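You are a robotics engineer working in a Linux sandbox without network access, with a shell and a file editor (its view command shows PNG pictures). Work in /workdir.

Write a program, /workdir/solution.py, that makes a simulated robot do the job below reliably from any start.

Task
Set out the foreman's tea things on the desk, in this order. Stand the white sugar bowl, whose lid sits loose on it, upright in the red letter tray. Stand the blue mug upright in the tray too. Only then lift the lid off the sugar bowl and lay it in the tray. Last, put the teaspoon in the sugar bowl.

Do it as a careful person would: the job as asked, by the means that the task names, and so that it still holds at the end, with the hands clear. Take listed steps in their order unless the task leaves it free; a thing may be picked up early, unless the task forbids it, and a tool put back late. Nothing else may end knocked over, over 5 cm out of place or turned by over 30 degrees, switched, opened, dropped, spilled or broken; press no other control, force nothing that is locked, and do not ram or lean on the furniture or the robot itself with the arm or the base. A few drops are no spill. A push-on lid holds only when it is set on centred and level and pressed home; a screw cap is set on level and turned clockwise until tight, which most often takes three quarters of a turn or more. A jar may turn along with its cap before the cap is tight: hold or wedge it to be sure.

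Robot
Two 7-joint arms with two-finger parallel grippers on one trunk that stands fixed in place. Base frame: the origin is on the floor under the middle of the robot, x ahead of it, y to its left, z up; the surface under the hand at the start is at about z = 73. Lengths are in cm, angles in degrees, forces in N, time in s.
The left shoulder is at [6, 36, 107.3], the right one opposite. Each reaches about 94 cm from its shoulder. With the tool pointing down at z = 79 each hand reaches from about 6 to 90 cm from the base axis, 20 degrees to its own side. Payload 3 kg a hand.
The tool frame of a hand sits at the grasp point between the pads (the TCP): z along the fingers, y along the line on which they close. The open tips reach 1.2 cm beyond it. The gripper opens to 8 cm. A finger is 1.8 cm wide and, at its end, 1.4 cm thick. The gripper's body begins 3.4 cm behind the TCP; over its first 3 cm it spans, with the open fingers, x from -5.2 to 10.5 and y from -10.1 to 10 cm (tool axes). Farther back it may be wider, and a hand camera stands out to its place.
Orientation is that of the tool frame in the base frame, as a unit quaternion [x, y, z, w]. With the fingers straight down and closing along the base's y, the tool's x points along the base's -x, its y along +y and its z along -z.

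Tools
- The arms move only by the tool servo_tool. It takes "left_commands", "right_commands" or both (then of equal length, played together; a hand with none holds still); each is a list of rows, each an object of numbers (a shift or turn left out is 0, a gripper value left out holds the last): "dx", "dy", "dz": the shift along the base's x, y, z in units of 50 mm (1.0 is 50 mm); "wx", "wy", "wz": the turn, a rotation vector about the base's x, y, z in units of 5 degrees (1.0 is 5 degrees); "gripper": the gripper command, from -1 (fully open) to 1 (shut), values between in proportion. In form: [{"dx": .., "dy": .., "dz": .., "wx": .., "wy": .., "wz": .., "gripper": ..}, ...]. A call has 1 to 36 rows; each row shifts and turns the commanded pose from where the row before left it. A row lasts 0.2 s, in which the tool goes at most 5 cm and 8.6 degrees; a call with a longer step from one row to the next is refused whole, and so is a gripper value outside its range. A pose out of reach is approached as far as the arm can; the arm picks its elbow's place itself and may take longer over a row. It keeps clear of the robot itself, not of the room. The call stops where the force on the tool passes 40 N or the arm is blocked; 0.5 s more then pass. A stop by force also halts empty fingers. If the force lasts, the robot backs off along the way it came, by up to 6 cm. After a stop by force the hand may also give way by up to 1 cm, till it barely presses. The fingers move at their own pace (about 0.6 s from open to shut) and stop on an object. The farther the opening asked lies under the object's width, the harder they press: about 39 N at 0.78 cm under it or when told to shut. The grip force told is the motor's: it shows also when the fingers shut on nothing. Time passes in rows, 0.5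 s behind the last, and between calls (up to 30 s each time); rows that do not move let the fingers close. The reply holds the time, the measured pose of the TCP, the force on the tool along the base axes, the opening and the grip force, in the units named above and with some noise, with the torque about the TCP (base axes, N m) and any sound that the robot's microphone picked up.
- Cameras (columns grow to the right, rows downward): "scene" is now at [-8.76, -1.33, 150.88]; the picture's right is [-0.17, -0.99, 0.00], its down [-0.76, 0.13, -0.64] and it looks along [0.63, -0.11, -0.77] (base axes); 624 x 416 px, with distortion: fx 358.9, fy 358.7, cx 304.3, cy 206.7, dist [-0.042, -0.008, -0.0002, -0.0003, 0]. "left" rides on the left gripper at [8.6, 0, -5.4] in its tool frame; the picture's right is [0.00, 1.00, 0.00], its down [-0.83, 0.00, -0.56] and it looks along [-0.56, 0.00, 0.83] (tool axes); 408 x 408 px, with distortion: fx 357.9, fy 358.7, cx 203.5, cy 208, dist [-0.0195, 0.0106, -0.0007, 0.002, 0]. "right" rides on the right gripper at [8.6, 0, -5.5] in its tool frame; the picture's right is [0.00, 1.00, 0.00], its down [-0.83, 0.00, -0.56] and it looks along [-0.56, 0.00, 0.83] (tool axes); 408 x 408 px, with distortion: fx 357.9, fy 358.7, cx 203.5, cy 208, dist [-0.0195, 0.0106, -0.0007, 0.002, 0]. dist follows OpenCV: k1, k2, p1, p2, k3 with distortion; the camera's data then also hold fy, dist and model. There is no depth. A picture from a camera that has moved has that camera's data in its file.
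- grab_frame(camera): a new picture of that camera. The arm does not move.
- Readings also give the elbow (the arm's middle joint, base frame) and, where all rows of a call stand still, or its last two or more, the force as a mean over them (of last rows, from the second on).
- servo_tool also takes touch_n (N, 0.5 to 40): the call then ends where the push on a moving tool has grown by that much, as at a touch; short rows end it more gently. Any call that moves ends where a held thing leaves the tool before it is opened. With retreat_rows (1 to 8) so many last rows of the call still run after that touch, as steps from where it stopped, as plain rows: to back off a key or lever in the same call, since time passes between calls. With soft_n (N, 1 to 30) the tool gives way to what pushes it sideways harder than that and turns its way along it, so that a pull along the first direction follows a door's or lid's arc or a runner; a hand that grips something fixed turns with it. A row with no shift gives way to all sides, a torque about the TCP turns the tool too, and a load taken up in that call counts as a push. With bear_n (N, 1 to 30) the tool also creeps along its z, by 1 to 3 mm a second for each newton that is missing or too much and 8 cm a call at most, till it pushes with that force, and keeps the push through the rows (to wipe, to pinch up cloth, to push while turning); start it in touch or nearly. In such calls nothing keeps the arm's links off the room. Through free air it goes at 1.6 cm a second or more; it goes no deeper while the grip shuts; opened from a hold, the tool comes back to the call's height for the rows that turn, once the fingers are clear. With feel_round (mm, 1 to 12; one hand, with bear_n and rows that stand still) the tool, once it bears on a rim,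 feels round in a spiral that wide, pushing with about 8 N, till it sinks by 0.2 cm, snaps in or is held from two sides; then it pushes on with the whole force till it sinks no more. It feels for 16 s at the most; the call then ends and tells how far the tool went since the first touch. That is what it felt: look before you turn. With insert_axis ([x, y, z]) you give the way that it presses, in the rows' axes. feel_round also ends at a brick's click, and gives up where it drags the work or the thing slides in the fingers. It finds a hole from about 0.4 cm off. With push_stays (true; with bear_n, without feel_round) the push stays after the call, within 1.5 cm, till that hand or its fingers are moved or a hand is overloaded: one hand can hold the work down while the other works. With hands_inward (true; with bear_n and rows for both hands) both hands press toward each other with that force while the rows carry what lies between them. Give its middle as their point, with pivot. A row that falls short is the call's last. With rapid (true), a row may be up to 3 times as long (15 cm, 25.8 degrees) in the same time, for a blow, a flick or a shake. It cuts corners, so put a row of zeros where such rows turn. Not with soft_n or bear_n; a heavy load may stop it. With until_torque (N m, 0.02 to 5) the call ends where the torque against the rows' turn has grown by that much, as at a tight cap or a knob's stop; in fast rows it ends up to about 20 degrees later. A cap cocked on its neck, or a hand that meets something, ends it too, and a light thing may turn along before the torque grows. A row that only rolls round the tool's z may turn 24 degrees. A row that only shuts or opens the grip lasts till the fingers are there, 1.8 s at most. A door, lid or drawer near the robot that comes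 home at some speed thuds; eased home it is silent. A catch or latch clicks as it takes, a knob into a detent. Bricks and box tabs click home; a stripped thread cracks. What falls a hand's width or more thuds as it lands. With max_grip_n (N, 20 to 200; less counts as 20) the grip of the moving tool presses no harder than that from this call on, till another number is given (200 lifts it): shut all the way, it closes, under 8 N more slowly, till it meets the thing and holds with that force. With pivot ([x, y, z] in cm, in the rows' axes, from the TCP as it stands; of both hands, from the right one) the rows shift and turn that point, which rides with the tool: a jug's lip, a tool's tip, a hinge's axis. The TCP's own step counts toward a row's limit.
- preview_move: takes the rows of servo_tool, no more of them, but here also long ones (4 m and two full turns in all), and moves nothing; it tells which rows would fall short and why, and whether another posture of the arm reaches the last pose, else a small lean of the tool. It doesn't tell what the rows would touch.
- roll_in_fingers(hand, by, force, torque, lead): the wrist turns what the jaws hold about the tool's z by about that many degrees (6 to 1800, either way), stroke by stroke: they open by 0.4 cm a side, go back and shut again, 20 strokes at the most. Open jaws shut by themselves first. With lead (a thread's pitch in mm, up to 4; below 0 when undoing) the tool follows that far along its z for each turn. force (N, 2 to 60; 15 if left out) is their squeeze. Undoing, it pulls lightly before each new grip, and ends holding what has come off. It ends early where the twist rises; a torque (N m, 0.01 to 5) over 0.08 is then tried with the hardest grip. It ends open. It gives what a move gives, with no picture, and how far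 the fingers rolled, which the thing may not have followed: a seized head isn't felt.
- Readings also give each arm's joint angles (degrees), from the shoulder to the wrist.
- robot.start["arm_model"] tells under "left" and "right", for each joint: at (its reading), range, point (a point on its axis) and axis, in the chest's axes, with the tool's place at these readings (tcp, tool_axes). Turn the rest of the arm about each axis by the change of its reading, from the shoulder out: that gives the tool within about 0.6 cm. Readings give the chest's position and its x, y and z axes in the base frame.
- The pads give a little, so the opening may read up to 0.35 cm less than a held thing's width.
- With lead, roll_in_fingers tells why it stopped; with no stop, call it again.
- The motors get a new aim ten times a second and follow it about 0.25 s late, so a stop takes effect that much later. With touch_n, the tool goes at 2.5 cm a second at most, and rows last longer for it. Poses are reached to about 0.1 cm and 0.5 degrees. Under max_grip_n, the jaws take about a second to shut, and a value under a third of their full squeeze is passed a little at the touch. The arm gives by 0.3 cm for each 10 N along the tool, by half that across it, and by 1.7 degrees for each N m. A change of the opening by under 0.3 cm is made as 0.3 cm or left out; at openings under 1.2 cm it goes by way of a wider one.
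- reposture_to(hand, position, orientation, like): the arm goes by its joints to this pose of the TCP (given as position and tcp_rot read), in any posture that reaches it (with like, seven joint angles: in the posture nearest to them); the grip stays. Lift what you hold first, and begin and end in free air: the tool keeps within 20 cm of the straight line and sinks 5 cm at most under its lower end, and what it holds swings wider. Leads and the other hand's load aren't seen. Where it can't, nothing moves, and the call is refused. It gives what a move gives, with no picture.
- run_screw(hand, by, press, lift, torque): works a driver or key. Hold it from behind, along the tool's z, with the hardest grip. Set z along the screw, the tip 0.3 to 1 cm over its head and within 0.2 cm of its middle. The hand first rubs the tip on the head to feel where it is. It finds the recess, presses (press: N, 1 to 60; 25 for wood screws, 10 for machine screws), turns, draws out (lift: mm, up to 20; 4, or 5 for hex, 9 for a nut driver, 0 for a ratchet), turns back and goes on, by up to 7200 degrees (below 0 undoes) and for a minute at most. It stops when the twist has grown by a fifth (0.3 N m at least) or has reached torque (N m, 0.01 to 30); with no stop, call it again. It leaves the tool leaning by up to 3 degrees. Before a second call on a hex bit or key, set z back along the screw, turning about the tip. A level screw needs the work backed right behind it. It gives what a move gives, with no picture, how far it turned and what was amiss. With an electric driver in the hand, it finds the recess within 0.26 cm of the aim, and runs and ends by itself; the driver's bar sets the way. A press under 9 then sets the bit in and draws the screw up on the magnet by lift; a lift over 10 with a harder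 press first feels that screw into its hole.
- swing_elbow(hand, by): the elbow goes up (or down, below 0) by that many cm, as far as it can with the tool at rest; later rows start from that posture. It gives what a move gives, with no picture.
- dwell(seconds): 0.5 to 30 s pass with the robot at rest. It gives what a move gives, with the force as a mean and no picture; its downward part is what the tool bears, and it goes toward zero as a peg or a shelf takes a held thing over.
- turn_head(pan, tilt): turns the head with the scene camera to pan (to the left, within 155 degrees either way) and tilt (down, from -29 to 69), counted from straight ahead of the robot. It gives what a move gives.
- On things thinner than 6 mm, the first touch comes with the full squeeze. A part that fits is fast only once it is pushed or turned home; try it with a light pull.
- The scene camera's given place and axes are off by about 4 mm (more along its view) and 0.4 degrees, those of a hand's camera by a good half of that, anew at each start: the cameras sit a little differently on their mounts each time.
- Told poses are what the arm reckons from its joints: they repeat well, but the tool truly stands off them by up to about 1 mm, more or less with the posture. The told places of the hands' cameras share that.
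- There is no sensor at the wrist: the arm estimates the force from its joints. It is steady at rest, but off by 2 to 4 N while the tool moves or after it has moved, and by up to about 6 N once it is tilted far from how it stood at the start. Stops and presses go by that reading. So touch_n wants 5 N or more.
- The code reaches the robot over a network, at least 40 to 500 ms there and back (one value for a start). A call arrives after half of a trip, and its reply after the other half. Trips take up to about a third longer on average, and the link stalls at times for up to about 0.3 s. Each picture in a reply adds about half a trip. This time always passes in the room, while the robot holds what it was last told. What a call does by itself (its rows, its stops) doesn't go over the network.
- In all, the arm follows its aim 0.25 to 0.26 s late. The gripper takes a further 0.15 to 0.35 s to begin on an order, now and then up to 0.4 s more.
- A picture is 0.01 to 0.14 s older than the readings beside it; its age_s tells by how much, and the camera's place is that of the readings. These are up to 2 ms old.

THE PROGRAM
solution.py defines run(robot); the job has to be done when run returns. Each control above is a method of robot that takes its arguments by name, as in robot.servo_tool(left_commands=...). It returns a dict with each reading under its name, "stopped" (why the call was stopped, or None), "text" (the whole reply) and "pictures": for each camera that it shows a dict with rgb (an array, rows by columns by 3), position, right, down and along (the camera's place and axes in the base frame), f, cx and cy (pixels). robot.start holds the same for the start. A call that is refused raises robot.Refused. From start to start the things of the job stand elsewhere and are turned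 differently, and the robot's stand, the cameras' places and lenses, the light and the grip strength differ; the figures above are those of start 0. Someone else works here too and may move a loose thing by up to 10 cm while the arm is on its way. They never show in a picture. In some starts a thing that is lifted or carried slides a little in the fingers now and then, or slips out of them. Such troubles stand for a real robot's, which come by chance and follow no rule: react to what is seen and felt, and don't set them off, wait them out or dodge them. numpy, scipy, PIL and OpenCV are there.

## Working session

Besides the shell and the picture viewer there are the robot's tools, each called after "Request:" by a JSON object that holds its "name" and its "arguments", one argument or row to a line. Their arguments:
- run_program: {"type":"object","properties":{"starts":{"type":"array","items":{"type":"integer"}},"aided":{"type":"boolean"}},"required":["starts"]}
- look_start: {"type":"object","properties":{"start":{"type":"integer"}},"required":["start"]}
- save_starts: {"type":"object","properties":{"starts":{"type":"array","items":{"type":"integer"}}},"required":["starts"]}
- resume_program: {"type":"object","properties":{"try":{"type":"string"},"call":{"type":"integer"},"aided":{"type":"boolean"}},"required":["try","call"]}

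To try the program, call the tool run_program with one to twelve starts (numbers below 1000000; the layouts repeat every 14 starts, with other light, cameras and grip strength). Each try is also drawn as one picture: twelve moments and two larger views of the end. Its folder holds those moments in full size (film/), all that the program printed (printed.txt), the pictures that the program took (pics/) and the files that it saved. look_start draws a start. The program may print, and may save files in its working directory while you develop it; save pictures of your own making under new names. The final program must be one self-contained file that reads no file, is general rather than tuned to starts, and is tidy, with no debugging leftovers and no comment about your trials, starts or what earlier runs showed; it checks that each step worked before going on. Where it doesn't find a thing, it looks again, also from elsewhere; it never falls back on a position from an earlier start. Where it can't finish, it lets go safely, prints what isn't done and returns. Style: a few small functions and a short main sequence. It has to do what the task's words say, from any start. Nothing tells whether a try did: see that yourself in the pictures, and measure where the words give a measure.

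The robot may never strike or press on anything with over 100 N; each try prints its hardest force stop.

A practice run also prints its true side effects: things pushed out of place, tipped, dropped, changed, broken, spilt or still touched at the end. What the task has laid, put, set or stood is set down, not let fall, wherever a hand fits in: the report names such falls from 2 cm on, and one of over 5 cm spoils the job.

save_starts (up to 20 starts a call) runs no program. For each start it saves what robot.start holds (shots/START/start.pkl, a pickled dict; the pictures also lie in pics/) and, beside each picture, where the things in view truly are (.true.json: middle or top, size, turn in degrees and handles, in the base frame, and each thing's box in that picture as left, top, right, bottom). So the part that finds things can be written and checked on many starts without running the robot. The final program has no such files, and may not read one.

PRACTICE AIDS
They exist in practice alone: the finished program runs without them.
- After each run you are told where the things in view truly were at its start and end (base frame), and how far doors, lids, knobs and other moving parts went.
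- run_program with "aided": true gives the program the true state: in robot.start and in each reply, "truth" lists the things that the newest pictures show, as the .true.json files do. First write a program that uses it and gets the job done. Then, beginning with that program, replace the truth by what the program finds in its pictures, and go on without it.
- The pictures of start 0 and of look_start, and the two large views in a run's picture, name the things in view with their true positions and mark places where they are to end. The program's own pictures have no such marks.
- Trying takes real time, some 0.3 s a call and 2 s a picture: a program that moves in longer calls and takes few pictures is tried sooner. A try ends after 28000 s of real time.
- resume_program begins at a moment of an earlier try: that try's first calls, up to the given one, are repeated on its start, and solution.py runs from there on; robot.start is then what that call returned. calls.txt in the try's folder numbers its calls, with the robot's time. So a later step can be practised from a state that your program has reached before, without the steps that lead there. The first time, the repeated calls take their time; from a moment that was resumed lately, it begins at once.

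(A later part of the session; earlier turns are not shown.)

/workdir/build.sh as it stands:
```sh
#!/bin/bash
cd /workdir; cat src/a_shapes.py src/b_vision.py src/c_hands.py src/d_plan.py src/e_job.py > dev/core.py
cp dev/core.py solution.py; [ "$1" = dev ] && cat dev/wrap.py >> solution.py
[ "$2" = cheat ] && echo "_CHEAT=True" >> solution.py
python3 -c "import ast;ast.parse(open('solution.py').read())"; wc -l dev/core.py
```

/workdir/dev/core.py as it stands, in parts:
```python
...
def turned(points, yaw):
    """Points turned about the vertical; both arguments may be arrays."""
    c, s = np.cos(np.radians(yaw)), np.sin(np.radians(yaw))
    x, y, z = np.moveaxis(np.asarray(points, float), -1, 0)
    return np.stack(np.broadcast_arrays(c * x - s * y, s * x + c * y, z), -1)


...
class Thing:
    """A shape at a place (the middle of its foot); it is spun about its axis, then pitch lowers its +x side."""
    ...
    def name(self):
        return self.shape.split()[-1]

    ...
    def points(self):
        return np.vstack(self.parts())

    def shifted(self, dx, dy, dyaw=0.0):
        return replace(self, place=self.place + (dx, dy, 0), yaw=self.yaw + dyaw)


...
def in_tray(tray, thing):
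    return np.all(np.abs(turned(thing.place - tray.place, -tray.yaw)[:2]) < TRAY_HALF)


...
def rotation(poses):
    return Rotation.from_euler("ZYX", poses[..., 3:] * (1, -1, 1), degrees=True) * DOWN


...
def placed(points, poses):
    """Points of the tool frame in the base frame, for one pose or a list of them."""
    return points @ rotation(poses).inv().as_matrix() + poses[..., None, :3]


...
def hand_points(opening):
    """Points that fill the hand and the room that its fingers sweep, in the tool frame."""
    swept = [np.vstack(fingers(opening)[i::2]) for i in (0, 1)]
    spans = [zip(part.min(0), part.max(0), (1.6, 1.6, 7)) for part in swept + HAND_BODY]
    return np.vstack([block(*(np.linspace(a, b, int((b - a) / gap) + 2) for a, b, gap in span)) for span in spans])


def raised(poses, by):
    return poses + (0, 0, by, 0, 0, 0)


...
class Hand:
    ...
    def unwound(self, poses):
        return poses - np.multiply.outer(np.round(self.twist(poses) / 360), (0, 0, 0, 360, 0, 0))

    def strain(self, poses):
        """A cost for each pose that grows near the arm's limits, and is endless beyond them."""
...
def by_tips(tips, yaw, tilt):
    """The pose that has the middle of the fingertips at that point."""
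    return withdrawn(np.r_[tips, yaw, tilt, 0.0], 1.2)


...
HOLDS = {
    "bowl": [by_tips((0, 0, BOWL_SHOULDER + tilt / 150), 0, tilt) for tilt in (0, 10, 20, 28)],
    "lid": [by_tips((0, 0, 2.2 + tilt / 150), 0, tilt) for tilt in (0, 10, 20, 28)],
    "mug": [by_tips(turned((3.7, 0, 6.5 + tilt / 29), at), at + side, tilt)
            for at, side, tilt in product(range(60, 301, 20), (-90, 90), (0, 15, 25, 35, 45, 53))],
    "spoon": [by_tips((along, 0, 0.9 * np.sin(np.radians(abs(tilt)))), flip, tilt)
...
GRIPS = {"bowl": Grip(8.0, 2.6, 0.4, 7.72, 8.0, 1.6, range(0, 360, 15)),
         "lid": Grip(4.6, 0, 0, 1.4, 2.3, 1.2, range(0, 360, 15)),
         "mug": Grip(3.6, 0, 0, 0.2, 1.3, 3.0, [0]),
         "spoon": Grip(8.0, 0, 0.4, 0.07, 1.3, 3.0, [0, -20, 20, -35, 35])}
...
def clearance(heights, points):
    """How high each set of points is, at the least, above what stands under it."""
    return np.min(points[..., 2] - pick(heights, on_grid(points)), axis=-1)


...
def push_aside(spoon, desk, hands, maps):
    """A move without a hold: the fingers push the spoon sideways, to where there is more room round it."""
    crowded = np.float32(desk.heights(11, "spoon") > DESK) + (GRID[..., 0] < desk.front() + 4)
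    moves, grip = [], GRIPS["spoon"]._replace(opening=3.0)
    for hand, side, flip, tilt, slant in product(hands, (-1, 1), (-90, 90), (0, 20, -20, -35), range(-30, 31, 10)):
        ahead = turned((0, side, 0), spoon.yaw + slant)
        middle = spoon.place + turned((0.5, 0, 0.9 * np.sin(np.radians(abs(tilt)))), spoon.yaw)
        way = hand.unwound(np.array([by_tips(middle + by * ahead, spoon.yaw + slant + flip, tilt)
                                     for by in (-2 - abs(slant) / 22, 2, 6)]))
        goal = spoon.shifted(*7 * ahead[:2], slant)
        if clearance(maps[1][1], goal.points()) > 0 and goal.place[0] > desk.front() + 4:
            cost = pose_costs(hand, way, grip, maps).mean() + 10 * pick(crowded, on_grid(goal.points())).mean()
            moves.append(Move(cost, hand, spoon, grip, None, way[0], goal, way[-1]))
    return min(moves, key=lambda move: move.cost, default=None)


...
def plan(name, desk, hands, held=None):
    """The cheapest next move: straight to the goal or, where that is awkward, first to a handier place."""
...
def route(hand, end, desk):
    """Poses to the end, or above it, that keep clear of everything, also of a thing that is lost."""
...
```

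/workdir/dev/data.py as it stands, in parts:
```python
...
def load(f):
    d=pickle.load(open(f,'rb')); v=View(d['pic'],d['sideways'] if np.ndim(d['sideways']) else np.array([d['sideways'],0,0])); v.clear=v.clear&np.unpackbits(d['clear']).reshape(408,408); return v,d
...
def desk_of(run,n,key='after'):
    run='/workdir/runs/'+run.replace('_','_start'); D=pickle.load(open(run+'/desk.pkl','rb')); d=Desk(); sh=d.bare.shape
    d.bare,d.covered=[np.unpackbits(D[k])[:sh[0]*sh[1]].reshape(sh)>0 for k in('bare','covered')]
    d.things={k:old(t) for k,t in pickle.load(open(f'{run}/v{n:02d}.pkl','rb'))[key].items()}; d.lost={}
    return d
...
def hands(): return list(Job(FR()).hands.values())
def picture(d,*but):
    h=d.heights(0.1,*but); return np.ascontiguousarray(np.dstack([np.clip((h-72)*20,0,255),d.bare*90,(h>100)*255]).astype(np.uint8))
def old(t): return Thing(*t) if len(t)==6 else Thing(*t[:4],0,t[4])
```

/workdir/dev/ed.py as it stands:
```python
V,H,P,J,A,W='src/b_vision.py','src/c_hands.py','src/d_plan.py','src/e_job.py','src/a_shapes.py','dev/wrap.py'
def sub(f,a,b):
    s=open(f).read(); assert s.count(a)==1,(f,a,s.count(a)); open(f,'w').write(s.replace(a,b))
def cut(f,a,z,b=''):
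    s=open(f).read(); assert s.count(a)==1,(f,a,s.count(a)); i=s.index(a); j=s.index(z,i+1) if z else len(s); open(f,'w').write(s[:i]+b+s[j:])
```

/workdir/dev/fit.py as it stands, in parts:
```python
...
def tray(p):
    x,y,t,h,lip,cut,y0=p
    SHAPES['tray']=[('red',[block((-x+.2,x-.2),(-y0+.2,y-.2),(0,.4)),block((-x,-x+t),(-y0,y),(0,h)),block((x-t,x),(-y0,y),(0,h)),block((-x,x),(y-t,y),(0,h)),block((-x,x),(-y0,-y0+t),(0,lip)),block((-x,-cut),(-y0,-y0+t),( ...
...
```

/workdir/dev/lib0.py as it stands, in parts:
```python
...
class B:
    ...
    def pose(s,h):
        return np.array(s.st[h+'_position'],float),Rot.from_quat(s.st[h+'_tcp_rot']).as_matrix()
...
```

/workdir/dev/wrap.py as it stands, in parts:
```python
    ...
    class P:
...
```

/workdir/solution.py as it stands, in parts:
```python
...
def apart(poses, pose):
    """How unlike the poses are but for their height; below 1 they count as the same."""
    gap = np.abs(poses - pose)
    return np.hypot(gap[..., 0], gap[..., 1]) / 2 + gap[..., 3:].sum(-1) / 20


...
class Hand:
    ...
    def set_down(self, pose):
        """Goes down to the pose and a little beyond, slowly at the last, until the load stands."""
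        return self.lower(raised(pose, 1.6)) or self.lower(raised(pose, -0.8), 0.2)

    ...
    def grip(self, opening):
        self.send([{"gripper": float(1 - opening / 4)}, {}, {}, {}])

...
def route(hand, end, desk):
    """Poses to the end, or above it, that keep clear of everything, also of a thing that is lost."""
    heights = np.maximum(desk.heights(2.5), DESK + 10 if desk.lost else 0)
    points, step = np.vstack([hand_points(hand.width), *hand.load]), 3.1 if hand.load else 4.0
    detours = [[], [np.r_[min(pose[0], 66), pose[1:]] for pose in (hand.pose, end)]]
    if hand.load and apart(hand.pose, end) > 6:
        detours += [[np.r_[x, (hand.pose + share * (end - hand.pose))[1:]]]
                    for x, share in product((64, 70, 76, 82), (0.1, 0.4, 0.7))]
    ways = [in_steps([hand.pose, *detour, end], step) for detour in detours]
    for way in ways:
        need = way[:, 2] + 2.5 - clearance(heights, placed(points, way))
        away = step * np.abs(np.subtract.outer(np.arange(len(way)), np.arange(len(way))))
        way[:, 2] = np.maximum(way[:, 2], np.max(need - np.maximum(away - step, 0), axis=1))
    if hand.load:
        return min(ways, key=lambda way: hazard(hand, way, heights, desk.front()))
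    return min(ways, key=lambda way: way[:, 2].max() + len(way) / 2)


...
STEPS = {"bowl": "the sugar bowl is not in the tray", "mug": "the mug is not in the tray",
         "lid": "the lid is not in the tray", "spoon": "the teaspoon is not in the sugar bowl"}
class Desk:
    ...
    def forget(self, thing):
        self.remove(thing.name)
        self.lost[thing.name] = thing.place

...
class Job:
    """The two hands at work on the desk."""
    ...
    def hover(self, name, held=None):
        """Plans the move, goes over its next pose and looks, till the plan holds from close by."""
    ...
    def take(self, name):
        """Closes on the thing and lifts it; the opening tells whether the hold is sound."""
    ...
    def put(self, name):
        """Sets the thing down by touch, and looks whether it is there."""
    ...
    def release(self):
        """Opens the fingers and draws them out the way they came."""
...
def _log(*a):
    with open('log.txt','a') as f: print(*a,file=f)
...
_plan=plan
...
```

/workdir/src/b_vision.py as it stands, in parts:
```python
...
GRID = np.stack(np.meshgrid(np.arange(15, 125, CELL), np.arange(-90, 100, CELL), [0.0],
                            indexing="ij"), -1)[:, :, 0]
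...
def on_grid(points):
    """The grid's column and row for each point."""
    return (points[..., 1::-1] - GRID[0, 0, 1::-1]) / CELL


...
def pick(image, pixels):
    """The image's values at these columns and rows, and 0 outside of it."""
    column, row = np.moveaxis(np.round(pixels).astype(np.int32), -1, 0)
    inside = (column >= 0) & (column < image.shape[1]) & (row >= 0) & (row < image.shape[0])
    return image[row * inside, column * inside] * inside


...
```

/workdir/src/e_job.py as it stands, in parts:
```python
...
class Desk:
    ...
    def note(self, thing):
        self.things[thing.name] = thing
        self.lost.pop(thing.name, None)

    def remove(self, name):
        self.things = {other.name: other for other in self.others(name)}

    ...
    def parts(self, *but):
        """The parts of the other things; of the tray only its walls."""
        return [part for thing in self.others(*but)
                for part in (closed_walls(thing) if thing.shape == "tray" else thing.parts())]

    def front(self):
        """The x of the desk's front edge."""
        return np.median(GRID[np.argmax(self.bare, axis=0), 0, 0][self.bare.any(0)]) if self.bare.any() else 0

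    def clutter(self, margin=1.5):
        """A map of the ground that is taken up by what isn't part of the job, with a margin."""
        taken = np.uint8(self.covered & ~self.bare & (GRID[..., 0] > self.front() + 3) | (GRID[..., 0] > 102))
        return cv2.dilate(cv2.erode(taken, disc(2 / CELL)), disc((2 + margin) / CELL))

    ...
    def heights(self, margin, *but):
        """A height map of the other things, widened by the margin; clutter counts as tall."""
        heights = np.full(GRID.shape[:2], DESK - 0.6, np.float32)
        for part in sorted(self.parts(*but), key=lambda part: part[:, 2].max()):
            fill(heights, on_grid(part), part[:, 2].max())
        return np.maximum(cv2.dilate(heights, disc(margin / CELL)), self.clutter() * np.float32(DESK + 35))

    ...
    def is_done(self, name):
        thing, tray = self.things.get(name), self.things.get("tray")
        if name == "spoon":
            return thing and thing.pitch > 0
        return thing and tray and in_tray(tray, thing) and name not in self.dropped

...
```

View /workdir/dev/v.png

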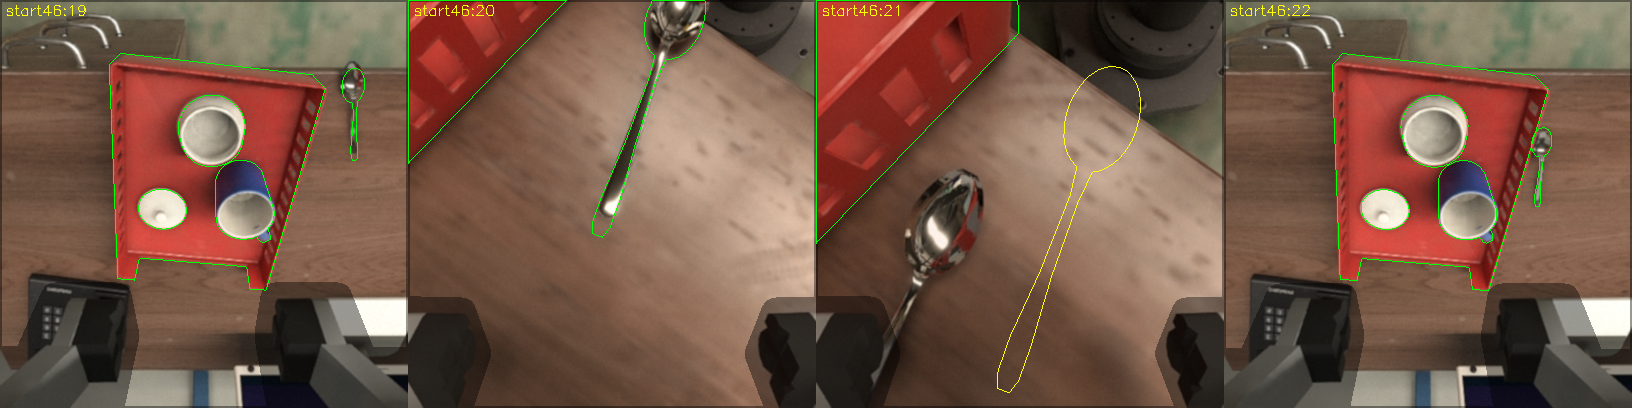

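```bash
cd /workdir/dev; cat fuzz2.py | head -50; cat > t5.py <<'E'
from data import *
D=desk_of('028_46',23); print({k:(np.round(t.place,1).tolist(),round(t.yaw)) for k,t in D.things.items()})
spoon=D.things['spoon']; tray=D.things['tray']; print('in tray frame',turned(spoon.place-tray.place,-tray.yaw).round(1),spoon.yaw-tray.yaw)
maps=[(2.0,D.heights(1.5,'spoon')),(np.inf,D.heights(0.7,'spoon'))]; grip=GRIPS['spoon']._replace(opening=3.0); H=hands()
for side,flip,tilt in product((-1,1),(-90,90),(0,20,-20,-35)):
    slant=0
    ahead=turned((0,side,0),spoon.yaw+slant); middle=spoon.place+turned((0.5,0,0.9*np.sin(np.radians(abs(tilt)))),spoon.yaw)
    way=np.array([by_tips(middle+by*ahead,spoon.yaw+slant+flip,tilt) for by in (-2,2,6)]); goal=spoon.shifted(*7*ahead[:2],slant)
    body=hand_points(3.0); P=placed(body,way); c=P[...,2]-pick(maps[1][1],on_grid(P))
    print(side,flip,tilt,'goal',round(clearance(maps[1][1],goal.points()),1),'clear',c.min(1).round(1),'worst',body[c[0].argmin()].round(1),P[0][c[0].argmin()].round(1),'strain',[h.strain(h.unwound(way)).max().round(1) for h in H])
E
python3 t5.py | sed 's/np.float64//g'
```

```text
from data import *
import multiprocessing as mp, fuzz
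def layout(seed):
    r=np.random.default_rng(seed); s=27+seed%14; d=desk_of(('020' if s<=30 else '022')+f'_{s}',4)
    name=r.choice(['spoon','spoon','mug','bowl']); t0=d.things.pop(name); H=d.heights(0.8)
    while True:
        a=r.uniform(0,6.28); m=r.uniform(4,10); t=t0.shifted(m*np.cos(a),m*np.sin(a))
        dense=np.vstack([np.linspace(p[i],p[-1-i],10) for p in t.parts() for i in range(len(p)//2)])
        if pick(H,on_grid(dense)).max()<73 and t.points()[:,0].min()>d.front() and not in_tray(d.things['tray'],t): d.note(t); return d
fuzz.layout=layout
if __name__=='__main__':
    with mp.Pool(2) as p: R=p.map(fuzz.sim,range(int(sys.argv[1]),int(sys.argv[2])))
    print(Counter(r[1] for r in R),Counter(len(r[2]) for r in R))
    for r in R:
        if r[1]!='ok' or len(r[2])>6: print(*r)
{'tray': ([70.9, -12.9, 73.0], 84), 'bowl': ([61.3, -11.8, 73.4], 220), 'mug': ([71.2, -7.2, 73.4], 33), 'lid': ([76.1, -19.5, 73.4], 80), 'spoon': ([69.6, 4.6, 73.0], 188)}
in tray frame [17.2  3.1  0. ] 104.36000000000001
-1 -90 0 goal 0.6 clear [-4.1 -3.8 -0.2] worst [ 1.1  2.9 -1. ] [66.6  1.  75.2] strain [(inf), (4.0)]
-1 -90 20 goal 0.6 clear [-7.5 -7.5 -3.9] worst [10.5 -2.2 -4.9] [73.3 -9.  75.4] strain [(inf), (2.5)]
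-1 -90 -20 goal 0.6 clear [-1.1  0.6  0.6] worst [ 1.6  7.1 -3.4] [62.3  1.6 78.2] strain [(inf), (inf)]
-1 -90 -35 goal 0.6 clear [-0.2  0.6  0.6] worst [ 3.1  7.1 -3.4] [62.3  1.6 79.1] strain [(inf), (inf)]
-1 90 0 goal 0.6 clear [-4.1 -0.6  0.6] worst [-5.2 -0.7 -4.5] [69.5 -2.7 78.7] strain [(0.3), (inf)]
-1 90 20 goal 0.6 clear [-1.1  0.6  0.6] worst [ -1.6 -10.3  -3.4] [59.2  1.1 78.2] strain [(0.8), (inf)]
-1 90 -20 goal 0.6 clear [-6.  -2.7  0.6] worst [-5.2 -2.  -4.5] [68.4 -4.5 76.9] strain [(3.6), (inf)]
-1 90 -35 goal 0.6 clear [-7.7 -4.6 -1. ] worst [-5.2 -2.  -4.5] [68.5 -5.2 75.2] strain [(inf), (inf)]
1 -90 0 goal -8.7 clear [-3.8 -4.1 -6.3] worst [10.5 -2.2 -4.9] [72.5 -3.6 79.1] strain [(inf), (2.5)]
1 -90 20 goal -8.7 clear [-7.5 -7.5 -7.9] worst [10.5 -2.2 -4.9] [72.7 -5.  75.4] strain [(inf), (1.7)]
1 -90 -20 goal -8.7 clear [ 0.6 -1.1 -6.3] worst [-0.9 -3.3  1.2] [71.9  7.8 73. ] strain [(inf), (inf)]
1 -90 -35 goal -8.7 clear [ 0.6 -0.2 -6.3] worst [-0.9 -3.3  1.2] [71.9  7.7 73. ] strain [(inf), (inf)]
1 90 0 goal -8.7 clear [-0.6 -4.1 -6.3] worst [-5.2 -2.  -4.5] [67.6  1.  78.7] strain [(1.3), (inf)]
1 90 20 goal -8.7 clear [ 0.6 -1.1 -6.3] worst [ 0.9 -3.3  1.2] [65.4  6.8 73. ] strain [(0.8), (inf)]
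1 90 -20 goal -8.7 clear [-2.7 -6.  -7.9] worst [ -3.1 -10.3  -3.4] [59.2  0.5 76.6] strain [(inf), (inf)]
1 90 -35 goal -8.7 clear [-4.6 -7.7 -8.2] worst [-5.2 -0.7 -8.3] [69.5 -3.2 78.3] strain [(inf), (inf)]
```

```bash
cd /workdir/dev; cat fuzz.py; cat > states.py <<'E'
from data import *
out=[]
for run in sorted(glob.glob('/workdir/runs/02[012568]_start*')):
    for f in sorted(glob.glob(run+'/v*.pkl')):
        d=pickle.load(open(f,'rb')); a=d['after']
        if len(a)==5 and not d['held'] and not a['spoon'][3] and all(in_tray(old(a['tray']),old(a[k])) for k in('bowl','mug','lid')):
            out.append((run.split('/')[-1].replace('start',''),int(f.split('/v')[-1][:-4]))); break
print(len(out),sorted(Counter(int(r.split('_')[1])%14 for r,_ in out).items())); pickle.dump(out,open('states.pkl','wb'))
E
python3 states.py
```

```text
from data import *
import multiprocessing as mp
def layout(seed):
    r=np.random.default_rng(seed); s=int(r.integers(31,41)); d=desk_of(f'022_{s}',4); by=d.things['bowl'].place[1]; cl=d.clutter()
    while True:
        d.things={}
        def put(make,gap):
            for _ in range(200):
                t=make(); P=t.points(); H=d.heights(gap)
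                dense=np.vstack([np.linspace(p[i],p[-1-i],10) for p in t.parts() for i in range(len(p)//2)])
                if 'tray' in d.things and in_tray(d.things['tray'],t): continue
                if pick(H,on_grid(dense)).max()<73 and P[:,0].min()>d.front()+(-1 if t.name=='tray' else .5): d.note(t); return True
            return False
        ok=put(lambda:Thing('tray',np.array([r.uniform(66,74),r.uniform(-42,-12),73]),r.choice([r.uniform(-32,32),180+r.uniform(-32,32),90+r.uniform(-10,10)])),0.3)
        def bowl():
            a=r.uniform(0,6.28); m=r.choice([0,0,r.uniform(4,10)]); return Thing('lidded bowl',np.array([73+m*np.cos(a),by+m*np.sin(a),73]))
        ok=ok and put(bowl,2) and put(lambda:Thing('mug',np.array([r.uniform(59,95),r.uniform(by-5,by+42),73]),r.uniform(0,360)),1.5) and put(lambda:Thing('spoon',np.array([r.uniform(58,90),r.uniform(by-8,by+38),73]),r.uniform(0,360)),1.5)
        if ok: return d
def sim(seed,verbose=False):
    d=layout(seed); H=hands(); out=[]; desc={k:(*t.place[:2].round(0).tolist(),round(float(t.yaw))) for k,t in d.things.items()}
    for name in STEPS:
        for k in range(5):
            try: m=plan(name,d,H)
            except Mishap as e: return seed,'FAIL '+name,out,desc
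            out.append(name[0]+('P' if m.hold is None else '')+m.hand.name[0]+f'{m.cost:.0f}')
            if verbose: print(out[-1],np.round(m.grasp[:5]),np.round(m.release[:5]))
            d.remove(name); d.note(m.goal)
            if d.is_done(name): break
        else: return seed,'LOOP '+name,out,desc
    return seed,'ok',out,desc
if __name__=='__main__':
    with mp.Pool(2) as p: R=p.map(sim,range(int(sys.argv[1]),int(sys.argv[2])))
    print(Counter(r[1] for r in R),Counter(len(r[2]) for r in R))
    for r in R:
        if r[1]!='ok' or len(r[2])>6: print(*r)
32 [(0, 1), (1, 2), (2, 2), (3, 1), (4, 5), (5, 3), (6, 3), (7, 1), (8, 1), (9, 2), (10, 3), (11, 3), (12, 3), (13, 2)]
```

```bash
cd /workdir/dev; cat > fuzz3.py <<'E'
from data import *
import multiprocessing as mp
S=pickle.load(open('states.pkl','rb')); BY={}
for r,n in S: BY.setdefault(int(r.split('_')[1])%14,[]).append((r,n))
def layout(seed):
    r=np.random.default_rng(seed); L=BY[seed%14]; d=desk_of(*L[r.integers(len(L))]); t0=d.things.pop('spoon'); H=d.heights(0.8)
    while True:
        a=r.uniform(0,6.28); m=r.uniform(5,10); t=t0.shifted(m*np.cos(a),m*np.sin(a),r.uniform(-8,8))
        dense=np.vstack([np.linspace(p[i],p[-1-i],10) for p in t.parts() for i in range(len(p)//2)])
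        if pick(H,on_grid(dense)).max()<73 and t.points()[:,0].min()>d.front()-2 and not in_tray(d.things['tray'],t): d.note(t); return d
def sim(seed):
    d=layout(seed); H=hands(); out=[]; t=d.things['spoon']; tr=d.things['tray']
    desc=(t.place[:2].round(0).tolist(),round(float(t.yaw)),'tray',turned(t.place-tr.place,-tr.yaw)[:2].round(1).tolist(),round(float(t.yaw-tr.yaw)%180))
    for k in range(5):
        try: m=plan('spoon',d,H)
        except Mishap as e: return seed,'FAIL',out,desc
        out.append(('P' if m.hold is None else '')+m.hand.name[0]+f'{m.cost:.0f}')
        d.remove('spoon'); d.note(m.goal)
        if d.is_done('spoon'): return seed,'ok',out,desc
    return seed,'LOOP',out,desc
if __name__=='__main__':
    with mp.Pool(2) as p: R=p.map(sim,range(int(sys.argv[1]),int(sys.argv[2])) if len(sys.argv)==3 else map(int,sys.argv[1:]),4)
    print(Counter(r[1] for r in R),Counter(len(r[2]) for r in R))
    for r in R:
        if r[1]!='ok' or len(r[2])>3 or len(sys.argv)>3: print(r[0]%14,*r)
E
time python3 fuzz3.py 0 420
```

```text
Counter({'ok': 393, 'FAIL': 27}) Counter({2: 200, 1: 191, 0: 27, 3: 2})
5 5 FAIL [] ([91.0, 11.0], 268, 'tray', [28.9, -16.1], 1)
1 15 FAIL [] ([92.0, 14.0], 115, 'tray', [25.8, 37.1], 105)
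5 19 FAIL [] ([90.0, 6.0], 263, 'tray', [23.3, -15.3], 175)
1 29 FAIL [] ([90.0, 16.0], 108, 'tray', [23.8, 39.6], 97)
1 43 FAIL [] ([92.0, 13.0], 115, 'tray', [25.6, 36.4], 105)
5 47 FAIL [] ([90.0, 7.0], 265, 'tray', [24.9, -15.5], 177)
1 85 FAIL [] ([90.0, 17.0], 111, 'tray', [24.5, 41.1], 101)
4 116 FAIL [] ([65.0, 6.0], 193, 'tray', [18.1, 9.0], 110)
1 127 FAIL [] ([94.0, 23.0], 119, 'tray', [29.5, 46.3], 109)
1 169 FAIL [] ([95.0, 8.0], 105, 'tray', [28.1, 30.8], 95)
1 183 FAIL [] ([93.0, 21.0], 112, 'tray', [27.9, 44.4], 102)
1 197 FAIL [] ([93.0, 25.0], 119, 'tray', [28.8, 47.7], 109)
5 215 FAIL [] ([94.0, 12.0], 275, 'tray', [29.5, -19.1], 8)
5 229 FAIL [] ([88.0, 6.0], 267, 'tray', [23.5, -14.0], 179)
1 239 FAIL [] ([92.0, 17.0], 109, 'tray', [26.1, 40.4], 98)
1 253 FAIL [] ([94.0, 12.0], 115, 'tray', [27.1, 35.2], 104)
5 257 FAIL [] ([91.0, 7.0], 277, 'tray', [24.4, -16.2], 10)
1 267 FAIL [] ([90.0, 22.0], 104, 'tray', [25.6, 45.7], 94)
1 281 FAIL [] ([92.0, 23.0], 117, 'tray', [27.3, 46.0], 107)
1 309 FAIL [] ([94.0, 26.0], 107, 'tray', [29.9, 48.4], 97)
1 323 FAIL [] ([97.0, 22.0], 111, 'tray', [31.6, 44.1], 100)
4 340 FAIL [] ([68.0, 6.0], 202, 'tray', [18.3, 6.2], 120)
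1 351 FAIL [] ([92.0, 16.0], 112, 'tray', [25.7, 39.5], 102)
1 379 FAIL [] ([92.0, 14.0], 110, 'tray', [26.0, 37.0], 99)
1 393 FAIL [] ([95.0, 25.0], 105, 'tray', [31.1, 47.6], 95)
5 397 FAIL [] ([91.0, 5.0], 262, 'tray', [22.8, -16.5], 175)
5 411 FAIL [] ([92.0, 3.0], 274, 'tray', [20.5, -17.3], 6)
real	2m30.016s
user	4m44.825s
sys	0m8.891s
```

```bash
cd /workdir; PYTHONPATH=dev python3 - <<'E'
from ed import *
sub(P,'''(0, 20, -20, -35), range(-30, 31, 10)):''','''(0, 20, 28, -20, -35, -48),
                                                 range(-40, 41, 10)):''')
E
./build.sh dev; cd dev; F="5 15 19 29 43 47 85 116 127 169 183 197 215 229 239 253 257 267 281 309 323 340 351 379 393 397 411"; python3 fuzz3.py $F; cat > t6.py <<'E'
from fuzz3 import *
ims=[]
for s in (15,19):
    d=layout(s); im=picture(d)[120:400,200:560]; ims.append(cv2.resize(im[::-1,::-1],None,fx=1.7,fy=1.7)); c=d.clutter(0); print(s,[ (y,float(GRID[np.argmax(c[:,int((y+90)*4)]),0,0])) for y in range(-5,40,5)])
cv2.imwrite('v.png',np.hstack(ims))
E
python3 t6.py
```

```text
1172 dev/core.py
Counter({'FAIL': 22, 'ok': 5}) Counter({0: 22, 3: 3, 2: 2})
5 5 FAIL [] ([91.0, 11.0], 268, 'tray', [28.9, -16.1], 1)
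1 15 FAIL [] ([92.0, 14.0], 115, 'tray', [25.8, 37.1], 105)
5 19 FAIL [] ([90.0, 6.0], 263, 'tray', [23.3, -15.3], 175)
1 29 ok ['Pl17', 'l14', 'r5'] ([90.0, 16.0], 108, 'tray', [23.8, 39.6], 97)
1 43 FAIL [] ([92.0, 13.0], 115, 'tray', [25.6, 36.4], 105)
5 47 FAIL [] ([90.0, 7.0], 265, 'tray', [24.9, -15.5], 177)
1 85 ok ['Pl16', 'l14', 'r5'] ([90.0, 17.0], 111, 'tray', [24.5, 41.1], 101)
4 116 ok ['Pl3', 'l7'] ([65.0, 6.0], 193, 'tray', [18.1, 9.0], 110)
1 127 FAIL [] ([94.0, 23.0], 119, 'tray', [29.5, 46.3], 109)
1 169 FAIL [] ([95.0, 8.0], 105, 'tray', [28.1, 30.8], 95)
1 183 FAIL [] ([93.0, 21.0], 112, 'tray', [27.9, 44.4], 102)
1 197 FAIL [] ([93.0, 25.0], 119, 'tray', [28.8, 47.7], 109)
5 215 FAIL [] ([94.0, 12.0], 275, 'tray', [29.5, -19.1], 8)
5 229 FAIL [] ([88.0, 6.0], 267, 'tray', [23.5, -14.0], 179)
1 239 FAIL [] ([92.0, 17.0], 109, 'tray', [26.1, 40.4], 98)
1 253 FAIL [] ([94.0, 12.0], 115, 'tray', [27.1, 35.2], 104)
5 257 FAIL [] ([91.0, 7.0], 277, 'tray', [24.4, -16.2], 10)
1 267 ok ['Pl16', 'l14', 'r5'] ([90.0, 22.0], 104, 'tray', [25.6, 45.7], 94)
1 281 FAIL [] ([92.0, 23.0], 117, 'tray', [27.3, 46.0], 107)
1 309 FAIL [] ([94.0, 26.0], 107, 'tray', [29.9, 48.4], 97)
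1 323 FAIL [] ([97.0, 22.0], 111, 'tray', [31.6, 44.1], 100)
4 340 ok ['Pl2', 'l8'] ([68.0, 6.0], 202, 'tray', [18.3, 6.2], 120)
1 351 FAIL [] ([92.0, 16.0], 112, 'tray', [25.7, 39.5], 102)
1 379 FAIL [] ([92.0, 14.0], 110, 'tray', [26.0, 37.0], 99)
1 393 FAIL [] ([95.0, 25.0], 105, 'tray', [31.1, 47.6], 95)
5 397 FAIL [] ([91.0, 5.0], 262, 'tray', [22.8, -16.5], 175)
5 411 FAIL [] ([92.0, 3.0], 274, 'tray', [20.5, -17.3], 6)
15 [(-5, 102.25), (0, 102.25), (5, 102.25), (10, 100.5), (15, 102.0), (20, 101.5), (25, 102.0), (30, 99.0), (35, 102.25)]
19 [(-5, 102.25), (0, 98.75), (5, 98.0), (10, 98.0), (15, 98.0), (20, 99.0), (25, 102.25), (30, 102.25), (35, 102.25)]
```

View /workdir/dev/v.png

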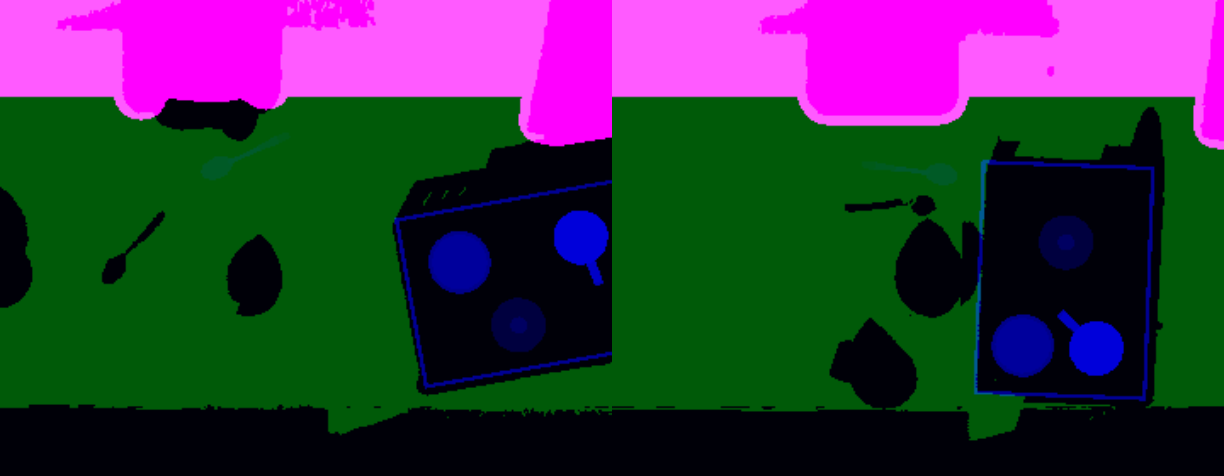

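```bash
cd /workdir/dev; cat > fuzz4.py <<'E'
from data import *
import multiprocessing as mp, fuzz3
def layout(seed):
    r=np.random.default_rng(seed); L=fuzz3.BY[seed%14]; d=desk_of(*L[r.integers(len(L))]); d.things.pop('spoon'); H=d.heights(0.8); H2=d.heights(5); tr=d.things['tray']
    while True:
        t=Thing('spoon',np.array([r.uniform(58,84),tr.place[1]+r.uniform(10,30),73]),r.uniform(0,360))
        dense=np.vstack([np.linspace(p[i],p[-1-i],10) for p in t.parts() for i in range(len(p)//2)])
        if pick(H,on_grid(dense)).max()<73 and pick(H2,on_grid(t.place))>73 and t.points()[:,0].min()>d.front()-1 and not in_tray(tr,t): d.note(t); return d
fuzz3.layout=layout
if __name__=='__main__':
    with mp.Pool(2) as p: R=p.map(fuzz3.sim,range(int(sys.argv[1]),int(sys.argv[2])),4)
    print(Counter(r[1] for r in R),Counter(len(r[2]) for r in R))
    for r in R:
        if r[1]!='ok' and len(sys.argv)>3: print(r[0]%14,*r)
E
cp core.py core_keep.py
for opt in "(0, 20, -20, -35);-30, 31" "(0, 25, -20, -35, -48);-40, 41" "(0, 15, 28, -20, -35, -48);-40, 41"; do t=${opt%;*}; s=${opt#*;}; sed "s/(0, 20, 28, -20, -35, -48)/$t/; s/range(-40, 41, 10))/range($s, 10))/" core_keep.py > core.py; echo "$opt"; python3 fuzz4.py 0 84 $([ "${t:4:2}" = 15 ] && echo v); done; cp core_keep.py core.py
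```

```text
(0, 20, -20, -35);-30, 31
Counter({'FAIL': 65, 'ok': 19}) Counter({0: 65, 2: 12, 3: 4, 1: 3})
(0, 25, -20, -35, -48);-40, 41
Counter({'FAIL': 57, 'ok': 27}) Counter({0: 57, 2: 17, 3: 6, 1: 3, 4: 1})
(0, 15, 28, -20, -35, -48);-40, 41
Counter({'FAIL': 55, 'ok': 29}) Counter({0: 55, 2: 18, 3: 6, 1: 3, 4: 2})
3 3 FAIL [] ([81.0, -7.0], 170, 'tray', [13.5, 19.6], 159)
4 4 FAIL [] ([82.0, 2.0], 347, 'tray', [16.0, -9.9], 83)
6 6 FAIL [] ([80.0, -5.0], 357, 'tray', [16.3, -9.6], 92)
8 8 FAIL [] ([83.0, -2.0], 123, 'tray', [-12.4, -20.9], 123)
10 10 FAIL [] ([82.0, -17.0], 307, 'tray', [16.9, 10.6], 113)
11 11 FAIL [] ([71.0, -16.0], 10, 'tray', [7.3, 20.8], 170)
12 12 FAIL [] ([74.0, -3.0], 193, 'tray', [-15.3, -19.1], 163)
13 13 FAIL [] ([83.0, -15.0], 80, 'tray', [14.5, 14.2], 87)
1 15 FAIL [] ([81.0, -5.0], 187, 'tray', [11.5, 21.1], 177)
2 16 FAIL [] ([76.0, -8.0], 28, 'tray', [8.9, 20.1], 14)
4 18 FAIL [] ([71.0, 4.0], 355, 'tray', [16.4, 1.6], 91)
5 19 FAIL [] ([70.0, -0.0], 179, 'tray', [16.0, 4.6], 91)
6 20 FAIL [] ([74.0, -6.0], 173, 'tray', [15.0, -3.1], 89)
7 21 FAIL [] ([84.0, -6.0], 307, 'tray', [-17.6, -13.4], 125)
9 23 FAIL [] ([69.0, 3.0], 23, 'tray', [16.9, 1.6], 117)
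10 24 FAIL [] ([69.0, -10.0], 182, 'tray', [6.3, 20.6], 168)
11 25 FAIL [] ([74.0, -15.0], 26, 'tray', [10.4, 19.7], 6)
12 26 FAIL [] ([62.0, -6.0], 63, 'tray', [-4.2, -22.0], 33)
0 28 FAIL [] ([74.0, -21.0], 358, 'tray', [-1.5, -21.2], 8)
1 29 FAIL [] ([78.0, -5.0], 354, 'tray', [9.1, 21.1], 164)
2 30 FAIL [] ([64.0, -11.0], 201, 'tray', [-2.9, 20.3], 7)
5 33 FAIL [] ([76.0, -0.0], 342, 'tray', [16.8, -1.6], 75)
6 34 FAIL [] ([66.0, -2.0], 193, 'tray', [17.4, 5.5], 108)
7 35 FAIL [] ([83.0, -9.0], 295, 'tray', [-16.5, -10.3], 112)
8 36 FAIL [] ([67.0, -2.0], 161, 'tray', [3.3, -20.9], 161)
10 38 FAIL [] ([82.0, -21.0], 301, 'tray', [16.7, 6.8], 106)
11 39 FAIL [] ([80.0, -18.0], 114, 'tray', [14.7, 15.3], 94)
0 42 FAIL [] ([60.0, -19.0], 53, 'tray', [12.5, -20.1], 62)
1 43 FAIL [] ([83.0, -4.0], 154, 'tray', [13.6, 21.0], 144)
2 44 FAIL [] ([80.0, -7.0], 19, 'tray', [13.7, 21.0], 6)
3 45 FAIL [] ([79.0, -7.0], 147, 'tray', [11.1, 20.2], 137)
6 48 FAIL [] ([65.0, -3.0], 343, 'tray', [16.5, 6.4], 78)
7 49 FAIL [] ([80.0, 2.0], 313, 'tray', [-13.9, -21.0], 131)
8 50 FAIL [] ([84.0, -1.0], 321, 'tray', [-13.5, -21.6], 141)
9 51 FAIL [] ([62.0, 3.0], 18, 'tray', [16.7, 8.8], 112)
10 52 FAIL [] ([79.0, -8.0], 24, 'tray', [17.0, 19.7], 9)
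11 53 FAIL [] ([81.0, -21.0], 301, 'tray', [15.3, 11.9], 101)
0 56 FAIL [] ([74.0, -22.0], 357, 'tray', [-1.5, -20.3], 7)
1 57 FAIL [] ([83.0, -5.0], 190, 'tray', [13.4, 19.7], 179)
3 59 FAIL [] ([81.0, -8.0], 8, 'tray', [12.9, 19.2], 177)
5 61 FAIL [] ([67.0, 0.0], 190, 'tray', [16.5, 6.8], 102)
7 63 FAIL [] ([81.0, 1.0], 10, 'tray', [-14.9, -20.5], 7)
8 64 FAIL [] ([78.0, -1.0], 195, 'tray', [-8.1, -21.9], 15)
12 68 FAIL [] ([80.0, -12.0], 127, 'tray', [-16.2, -8.1], 97)
0 70 FAIL [] ([72.0, -21.0], 351, 'tray', [0.6, -20.8], 0)
1 71 FAIL [] ([83.0, -7.0], 160, 'tray', [12.8, 18.1], 150)
2 72 FAIL [] ([83.0, -9.0], 301, 'tray', [16.0, 17.6], 108)
3 73 FAIL [] ([79.0, -7.0], 159, 'tray', [11.6, 20.3], 148)
4 74 FAIL [] ([71.0, 5.0], 189, 'tray', [17.0, 3.4], 107)
5 75 FAIL [] ([63.0, 0.0], 154, 'tray', [16.6, 11.0], 66)
6 76 FAIL [] ([65.0, -4.0], 1, 'tray', [15.8, 5.4], 96)
7 77 FAIL [] ([78.0, -0.0], 332, 'tray', [-12.0, -18.9], 149)
8 78 FAIL [] ([66.0, -3.0], 173, 'tray', [4.6, -20.0], 173)
12 82 FAIL [] ([69.0, -2.0], 165, 'tray', [-11.4, -22.0], 134)
13 83 FAIL [] ([83.0, -8.0], 147, 'tray', [13.9, 20.5], 154)
```

```bash
cd /workdir; grep -h "^spoon: stopped" runs/0[12]*/printed.txt | sed 's/.*row \([0-9]*\).*/\1/' | sort -n | tr '\n' ' '; echo; cd dev; cat > fuzz5.py <<'E'
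from data import *
import multiprocessing as mp, fuzz3
def drops(i):
    d=desk_of(*fuzz3.BY[i][-1]); H=hands(); out=[]
    for k in range(4):
        m=plan('spoon',d,H); d.remove('spoon')
        if m.hold is not None:
            h=m.hand; hold=HOLDS['spoon'][m.hold]; h.pose=raised(m.grasp,1.5); h.load=[rotation(hold).inv().apply(p) for p in Thing('spoon',-hold[:3]).parts()]
            way=route(h,raised(m.release,2.5),d)
            for row,p in enumerate(way):
                mid=placed(rotation(hold).inv().apply(-hold[:3])[None],p)[0]; out.append((i,k,row,len(way),Thing('spoon',np.r_[mid[:2],73],p[3]-hold[3])))
            h.load=[]; h.pose=h.rest
        d.note(m.goal)
        if d.is_done('spoon'): return out
def one(a):
    i,k,row,n,t=a; d=desk_of(*fuzz3.BY[i][-1]); d.remove('spoon'); tr=d.things['tray']
    dense=np.vstack([np.linspace(p[j],p[-1-j],10) for p in t.parts() for j in range(len(p)//2)])
    if pick(d.heights(0.1),on_grid(dense)).max()>73: return a[:4],'onto'
    if in_tray(tr,t): t=replace(t,place=t.place+(0,0,.4))
    d.note(t); fuzz3.layout=lambda s:d
    return a[:4],fuzz3.sim(0)[1]
if __name__=='__main__':
    with mp.Pool(2) as p:
        D=[x for l in p.map(drops,range(14)) for x in l if 2<=x[2]<=11]; R=p.map(one,D,4)
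    print(Counter(r[1] for r in R)); print('rows<=7',Counter(r[1] for r in R if r[0][2]<=7))
    for key in sorted({r[0][:2] for r in R}): print(key,[r[0][3] for r in R if r[0][:2]==key][0],''.join({'ok':'.','FAIL':'F','onto':'#','LOOP':'L'}[r[1]] for r in R if r[0][:2]==key),end='   ')
E
time python3 fuzz5.py
```

```text
4 6 6 6 7 8 8 9 13 16 multiprocessing.pool.RemoteTraceback: 
"""
Traceback (most recent call last):
  File "/workdir/dev/fuzz5.py", line 6, in drops
    m=plan('spoon',d,H); d.remove('spoon')
  File "/workdir/dev/core.py", line 756, in plan
    raise Mishap("there is no room for the hand")
core.Mishap: there is no room for the hand
"""

The above exception was the direct cause of the following exception:

Traceback (most recent call last):
  File "/workdir/dev/fuzz5.py", line 24, in <module>
    D=[x for l in p.map(drops,range(14)) for x in l if 2<=x[2]<=11]; R=p.map(one,D,4)
                  ~~~~~^^^^^^^^^^^^^^^^^
core.Mishap: there is no room for the hand

real	0m5.110s
user	0m9.003s
sys	0m0.395s
```

```bash
cd /workdir/dev; cat > t7.py <<'E'
from data import *
import fuzz3
for r,n in fuzz3.S:
    d=desk_of(r,n)
    try: plan('spoon',d,hands())
    except Mishap: print(r,n,d.things['spoon'])
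E
python3 t7.py; grep -h "^spoon" ../runs/02[012568]*/printed.txt | sort | uniq -c | cut -c1-70
```

```text
021_29 36 Thing(shape='spoon', place=array([97.32381576, 16.17931441, 73.        ]), yaw=np.float64(111.31999999999994), pitch=0.0, spin=0, seen_from=np.float64(41.164116517921805))
      1 spoon: stopped in row 13 (right hand): the held thing left the
      1 spoon: stopped in row 7 (left hand): the held thing left the t
      1 spoon: stopped in row 8 (left hand): the held thing left the t
     13 spoon: the spoon is not to be seen
     10 spoon: there is no room for the hand
```

```bash
cd /workdir/dev; python3 - <<'E'
import pickle
S=[s for s in pickle.load(open('states.pkl','rb')) if s[0]!='021_29']; pickle.dump(S,open('states.pkl','wb'))
E
time python3 fuzz5.py; echo; python3 fuzz3.py 0 280
```

```text
Counter({'ok': 147, 'onto': 35, 'FAIL': 2})
rows<=7 Counter({'ok': 104, 'onto': 8, 'FAIL': 2})
(0, 0) 18 ..........   (0, 1) 18 .........#   (1, 0) 10 ........   (1, 1) 17 .......###   (2, 0) 19 ..........   (2, 1) 18 ....######   (3, 0) 15 .......###   (4, 0) 28 FF########   (5, 0) 21 .....#####   (6, 0) 29 ..........   (7, 0) 18 ..........   (8, 0) 8 ......   (8, 1) 19 .....#####   (9, 0) 19 ..........   (10, 0) 19 ..........   (11, 0) 14 ..........   (11, 1) 18 .........#   (12, 0) 16 .......###   (13, 0) 23 ..........   
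Counter({'ok': 274, 'FAIL': 6}) Counter({2: 149, 1: 124, 0: 6, 3: 1})
5 5 FAIL [] ([91.0, 11.0], 268, 'tray', [28.9, -16.1], 1)
5 19 FAIL [] ([90.0, 6.0], 263, 'tray', [23.3, -15.3], 175)
5 47 FAIL [] ([90.0, 7.0], 265, 'tray', [24.9, -15.5], 177)
5 215 FAIL [] ([94.0, 12.0], 275, 'tray', [29.5, -19.1], 8)
5 229 FAIL [] ([88.0, 6.0], 267, 'tray', [23.5, -14.0], 179)
5 257 FAIL [] ([91.0, 7.0], 277, 'tray', [24.4, -16.2], 10)
real	0m53.220s
user	1m41.262s
sys	0m3.147s
```

```bash
cd /workdir; PYTHONPATH=dev python3 - <<'E'
from ed import *
sub(P,'''    if hand.load and apart(hand.pose, end) > 6:
''','''    if hand.load and apart(hand.pose, end) > 6:
        detours.append([np.r_[hand.pose[:3], end[3:]]])
''')
sub(P,'''    for hand, side, flip, tilt, slant in product(hands, (-1, 1), (-90, 90), (0, 20, 28, -20, -35, -48),
                                                 range(-40, 41, 10)):
''','''    tilts, slants = (0, 15, 25, -20, -35, -48), range(-40, 41, 10)
    for hand, side, flip, tilt, slant in product(hands, (-1, 1), (-90, 90), tilts, slants):
''')
E
./build.sh dev; cd dev; python3 fuzz5.py; echo; python3 - <<'E'
from data import *
d=desk_of('028_46',23); H=hands()
for k in range(4):
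    t0=time.time(); m=plan('spoon',d,H); print(m.hold,m.hand.name,round(m.cost,1),m.grasp.round(),m.goal.place.round(),round(time.time()-t0,1)); d.remove('spoon'); d.note(m.goal)
    if d.is_done('spoon'): break
E
cat > topple.py <<'E'

# ---- harness: lay the mug down first
for _k in ('bowl','lid','spoon'): STEPS.pop(_k)
_hd=Job.handle; _go=goals_of; _DONE=[]
def _hd2(self,name):
    global goals_of
    if name=='mug' and not _DONE:
        _DONE.append(1); d=self.desk; rng=np.random.default_rng(int(abs(d.things['mug'].place[:2]).sum()*1000)); h=d.heights(3,'mug')
        for _ in range(12):
            yaw=float(rng.uniform(0,360)); spin=int(rng.choice([-67,67]))
            gs=[Thing('mug',np.array([x,y,76.9])-turned((4.7,0,0),yaw),yaw,90,spin) for x in (63,69,75) for y in range(-10,50,7)]
            gs=[g for g in gs if clearance(h,g.points())>0 and not in_tray(d.things['tray'],g)]
            goals_of=lambda t,desk: (gs,[0.0]*len(gs))
            try:
                if gs and _plan('mug',d,list(self.hands.values())).cost<34: break
            except Mishap: pass
        _log('TOPPLE',yaw,spin)
        for _ in range(3):
            self.busy=self.hover('mug'); self.take('mug')
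            if not self.busy.goal.is_toppled: self.put('mug'); continue
            m=self.hover('mug',self.busy); m.hand.set_down(m.release)
            self.busy=self.busy._replace(grip=m.grip._replace(behind=-3)); self.release(); break
        goals_of=_go; d.dropped.add('mug'); d.forget(m.goal); _log('TOPPLED')
        for hand in self.hands.values(): hand.aim=hand.rest
        return
    _hd(self,name)
Job.handle=_hd2
E
cat topple.py >> ../solution.py
```

```text
1173 dev/core.py
Counter({'ok': 169, 'onto': 15})
rows<=7 Counter({'ok': 113, 'onto': 1})
(0, 0) 18 ..........   (0, 1) 18 .........#   (1, 0) 10 ........   (1, 1) 17 .......###   (2, 0) 19 ..........   (2, 1) 27 ..........   (3, 0) 15 .......###   (4, 0) 37 ..........   (5, 0) 21 .....#####   (6, 0) 46 ..........   (7, 0) 18 ..........   (8, 0) 8 ......   (8, 1) 28 ..........   (9, 0) 19 ..........   (10, 0) 19 ..........   (11, 0) 14 ..........   (11, 1) 28 ..........   (12, 0) 16 .......###   (13, 0) 23 ..........   Traceback (most recent call last):
  File "<stdin>", line 4, in <module>
  File "/workdir/dev/core.py", line 756, in plan
    raise Mishap("there is no room for the hand")
core.Mishap: there is no room for the hand
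```

```bash
cd /workdir/dev; cat > t5.py <<'E'
from data import *
for n in (22,23,26,30):
  D=desk_of('028_46',n); spoon=D.things['spoon']
  maps=[(2.0,D.heights(1.5,'spoon')),(np.inf,D.heights(0.7,'spoon'))]; H=hands(); out=[]
  for side,flip,tilt,slant,start in product((-1,),(-90,90),(20,25,28,-35,-48),range(-40,41,10),(-2,)):
    ahead=turned((0,side,0),spoon.yaw+slant); middle=spoon.place+turned((0.5,0,0.9*np.sin(np.radians(abs(tilt)))),spoon.yaw)
    way=np.array([by_tips(middle+by*ahead,spoon.yaw+slant+flip,tilt) for by in (start-abs(slant)/22,2,6)])
    body=hand_points(3.0); P=placed(body,way); c=P[...,2]-pick(maps[1][1],on_grid(P))
    if min(h.strain(h.unwound(way)).max() for h in H)<99: out.append((round(float(c.min()),1),flip,tilt,slant,body[c[0].argmin()].round(1).tolist(),P[0][c[0].argmin()].round(1).tolist()))
  print(n,*sorted(out,reverse=True)[:3],sep='\n  ')
E
python3 t5.py
```

```text
22
  (-5.0, -90, -48, -20, [0.9, -3.3, 1.2], [71.0, 0.3, 74.3])
  (-5.3, -90, -35, -20, [0.9, -3.3, 1.2], [71.0, 0.2, 74.0])
  (-5.5, 90, 28, 0, [-0.9, -3.3, 1.2], [65.6, 1.2, 73.8])
23
  (-1.1, 90, 28, 0, [-1.6, -10.3, -3.4], [59.1, 1.8, 78.2])
  (-1.1, 90, 25, 0, [-1.6, -10.3, -3.4], [59.1, 1.6, 78.2])
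  (-1.1, 90, 20, 0, [-1.6, -10.3, -3.4], [59.2, 1.1, 78.2])
26
  (-5.0, -90, -48, -20, [0.9, -3.3, 1.2], [71.1, 0.3, 74.3])
  (-5.3, -90, -35, -20, [0.9, -3.3, 1.2], [71.1, 0.2, 74.0])
  (-5.5, 90, 28, 0, [-0.9, -3.3, 1.2], [65.7, 1.2, 73.8])
30
  (-1.1, 90, 28, 0, [-1.6, -10.3, -3.4], [59.1, 1.8, 78.2])
  (-1.1, 90, 25, 0, [-1.6, -10.3, -3.4], [59.1, 1.6, 78.2])
  (-1.1, 90, 20, 0, [-1.6, -10.3, -3.4], [59.2, 1.1, 78.2])
```

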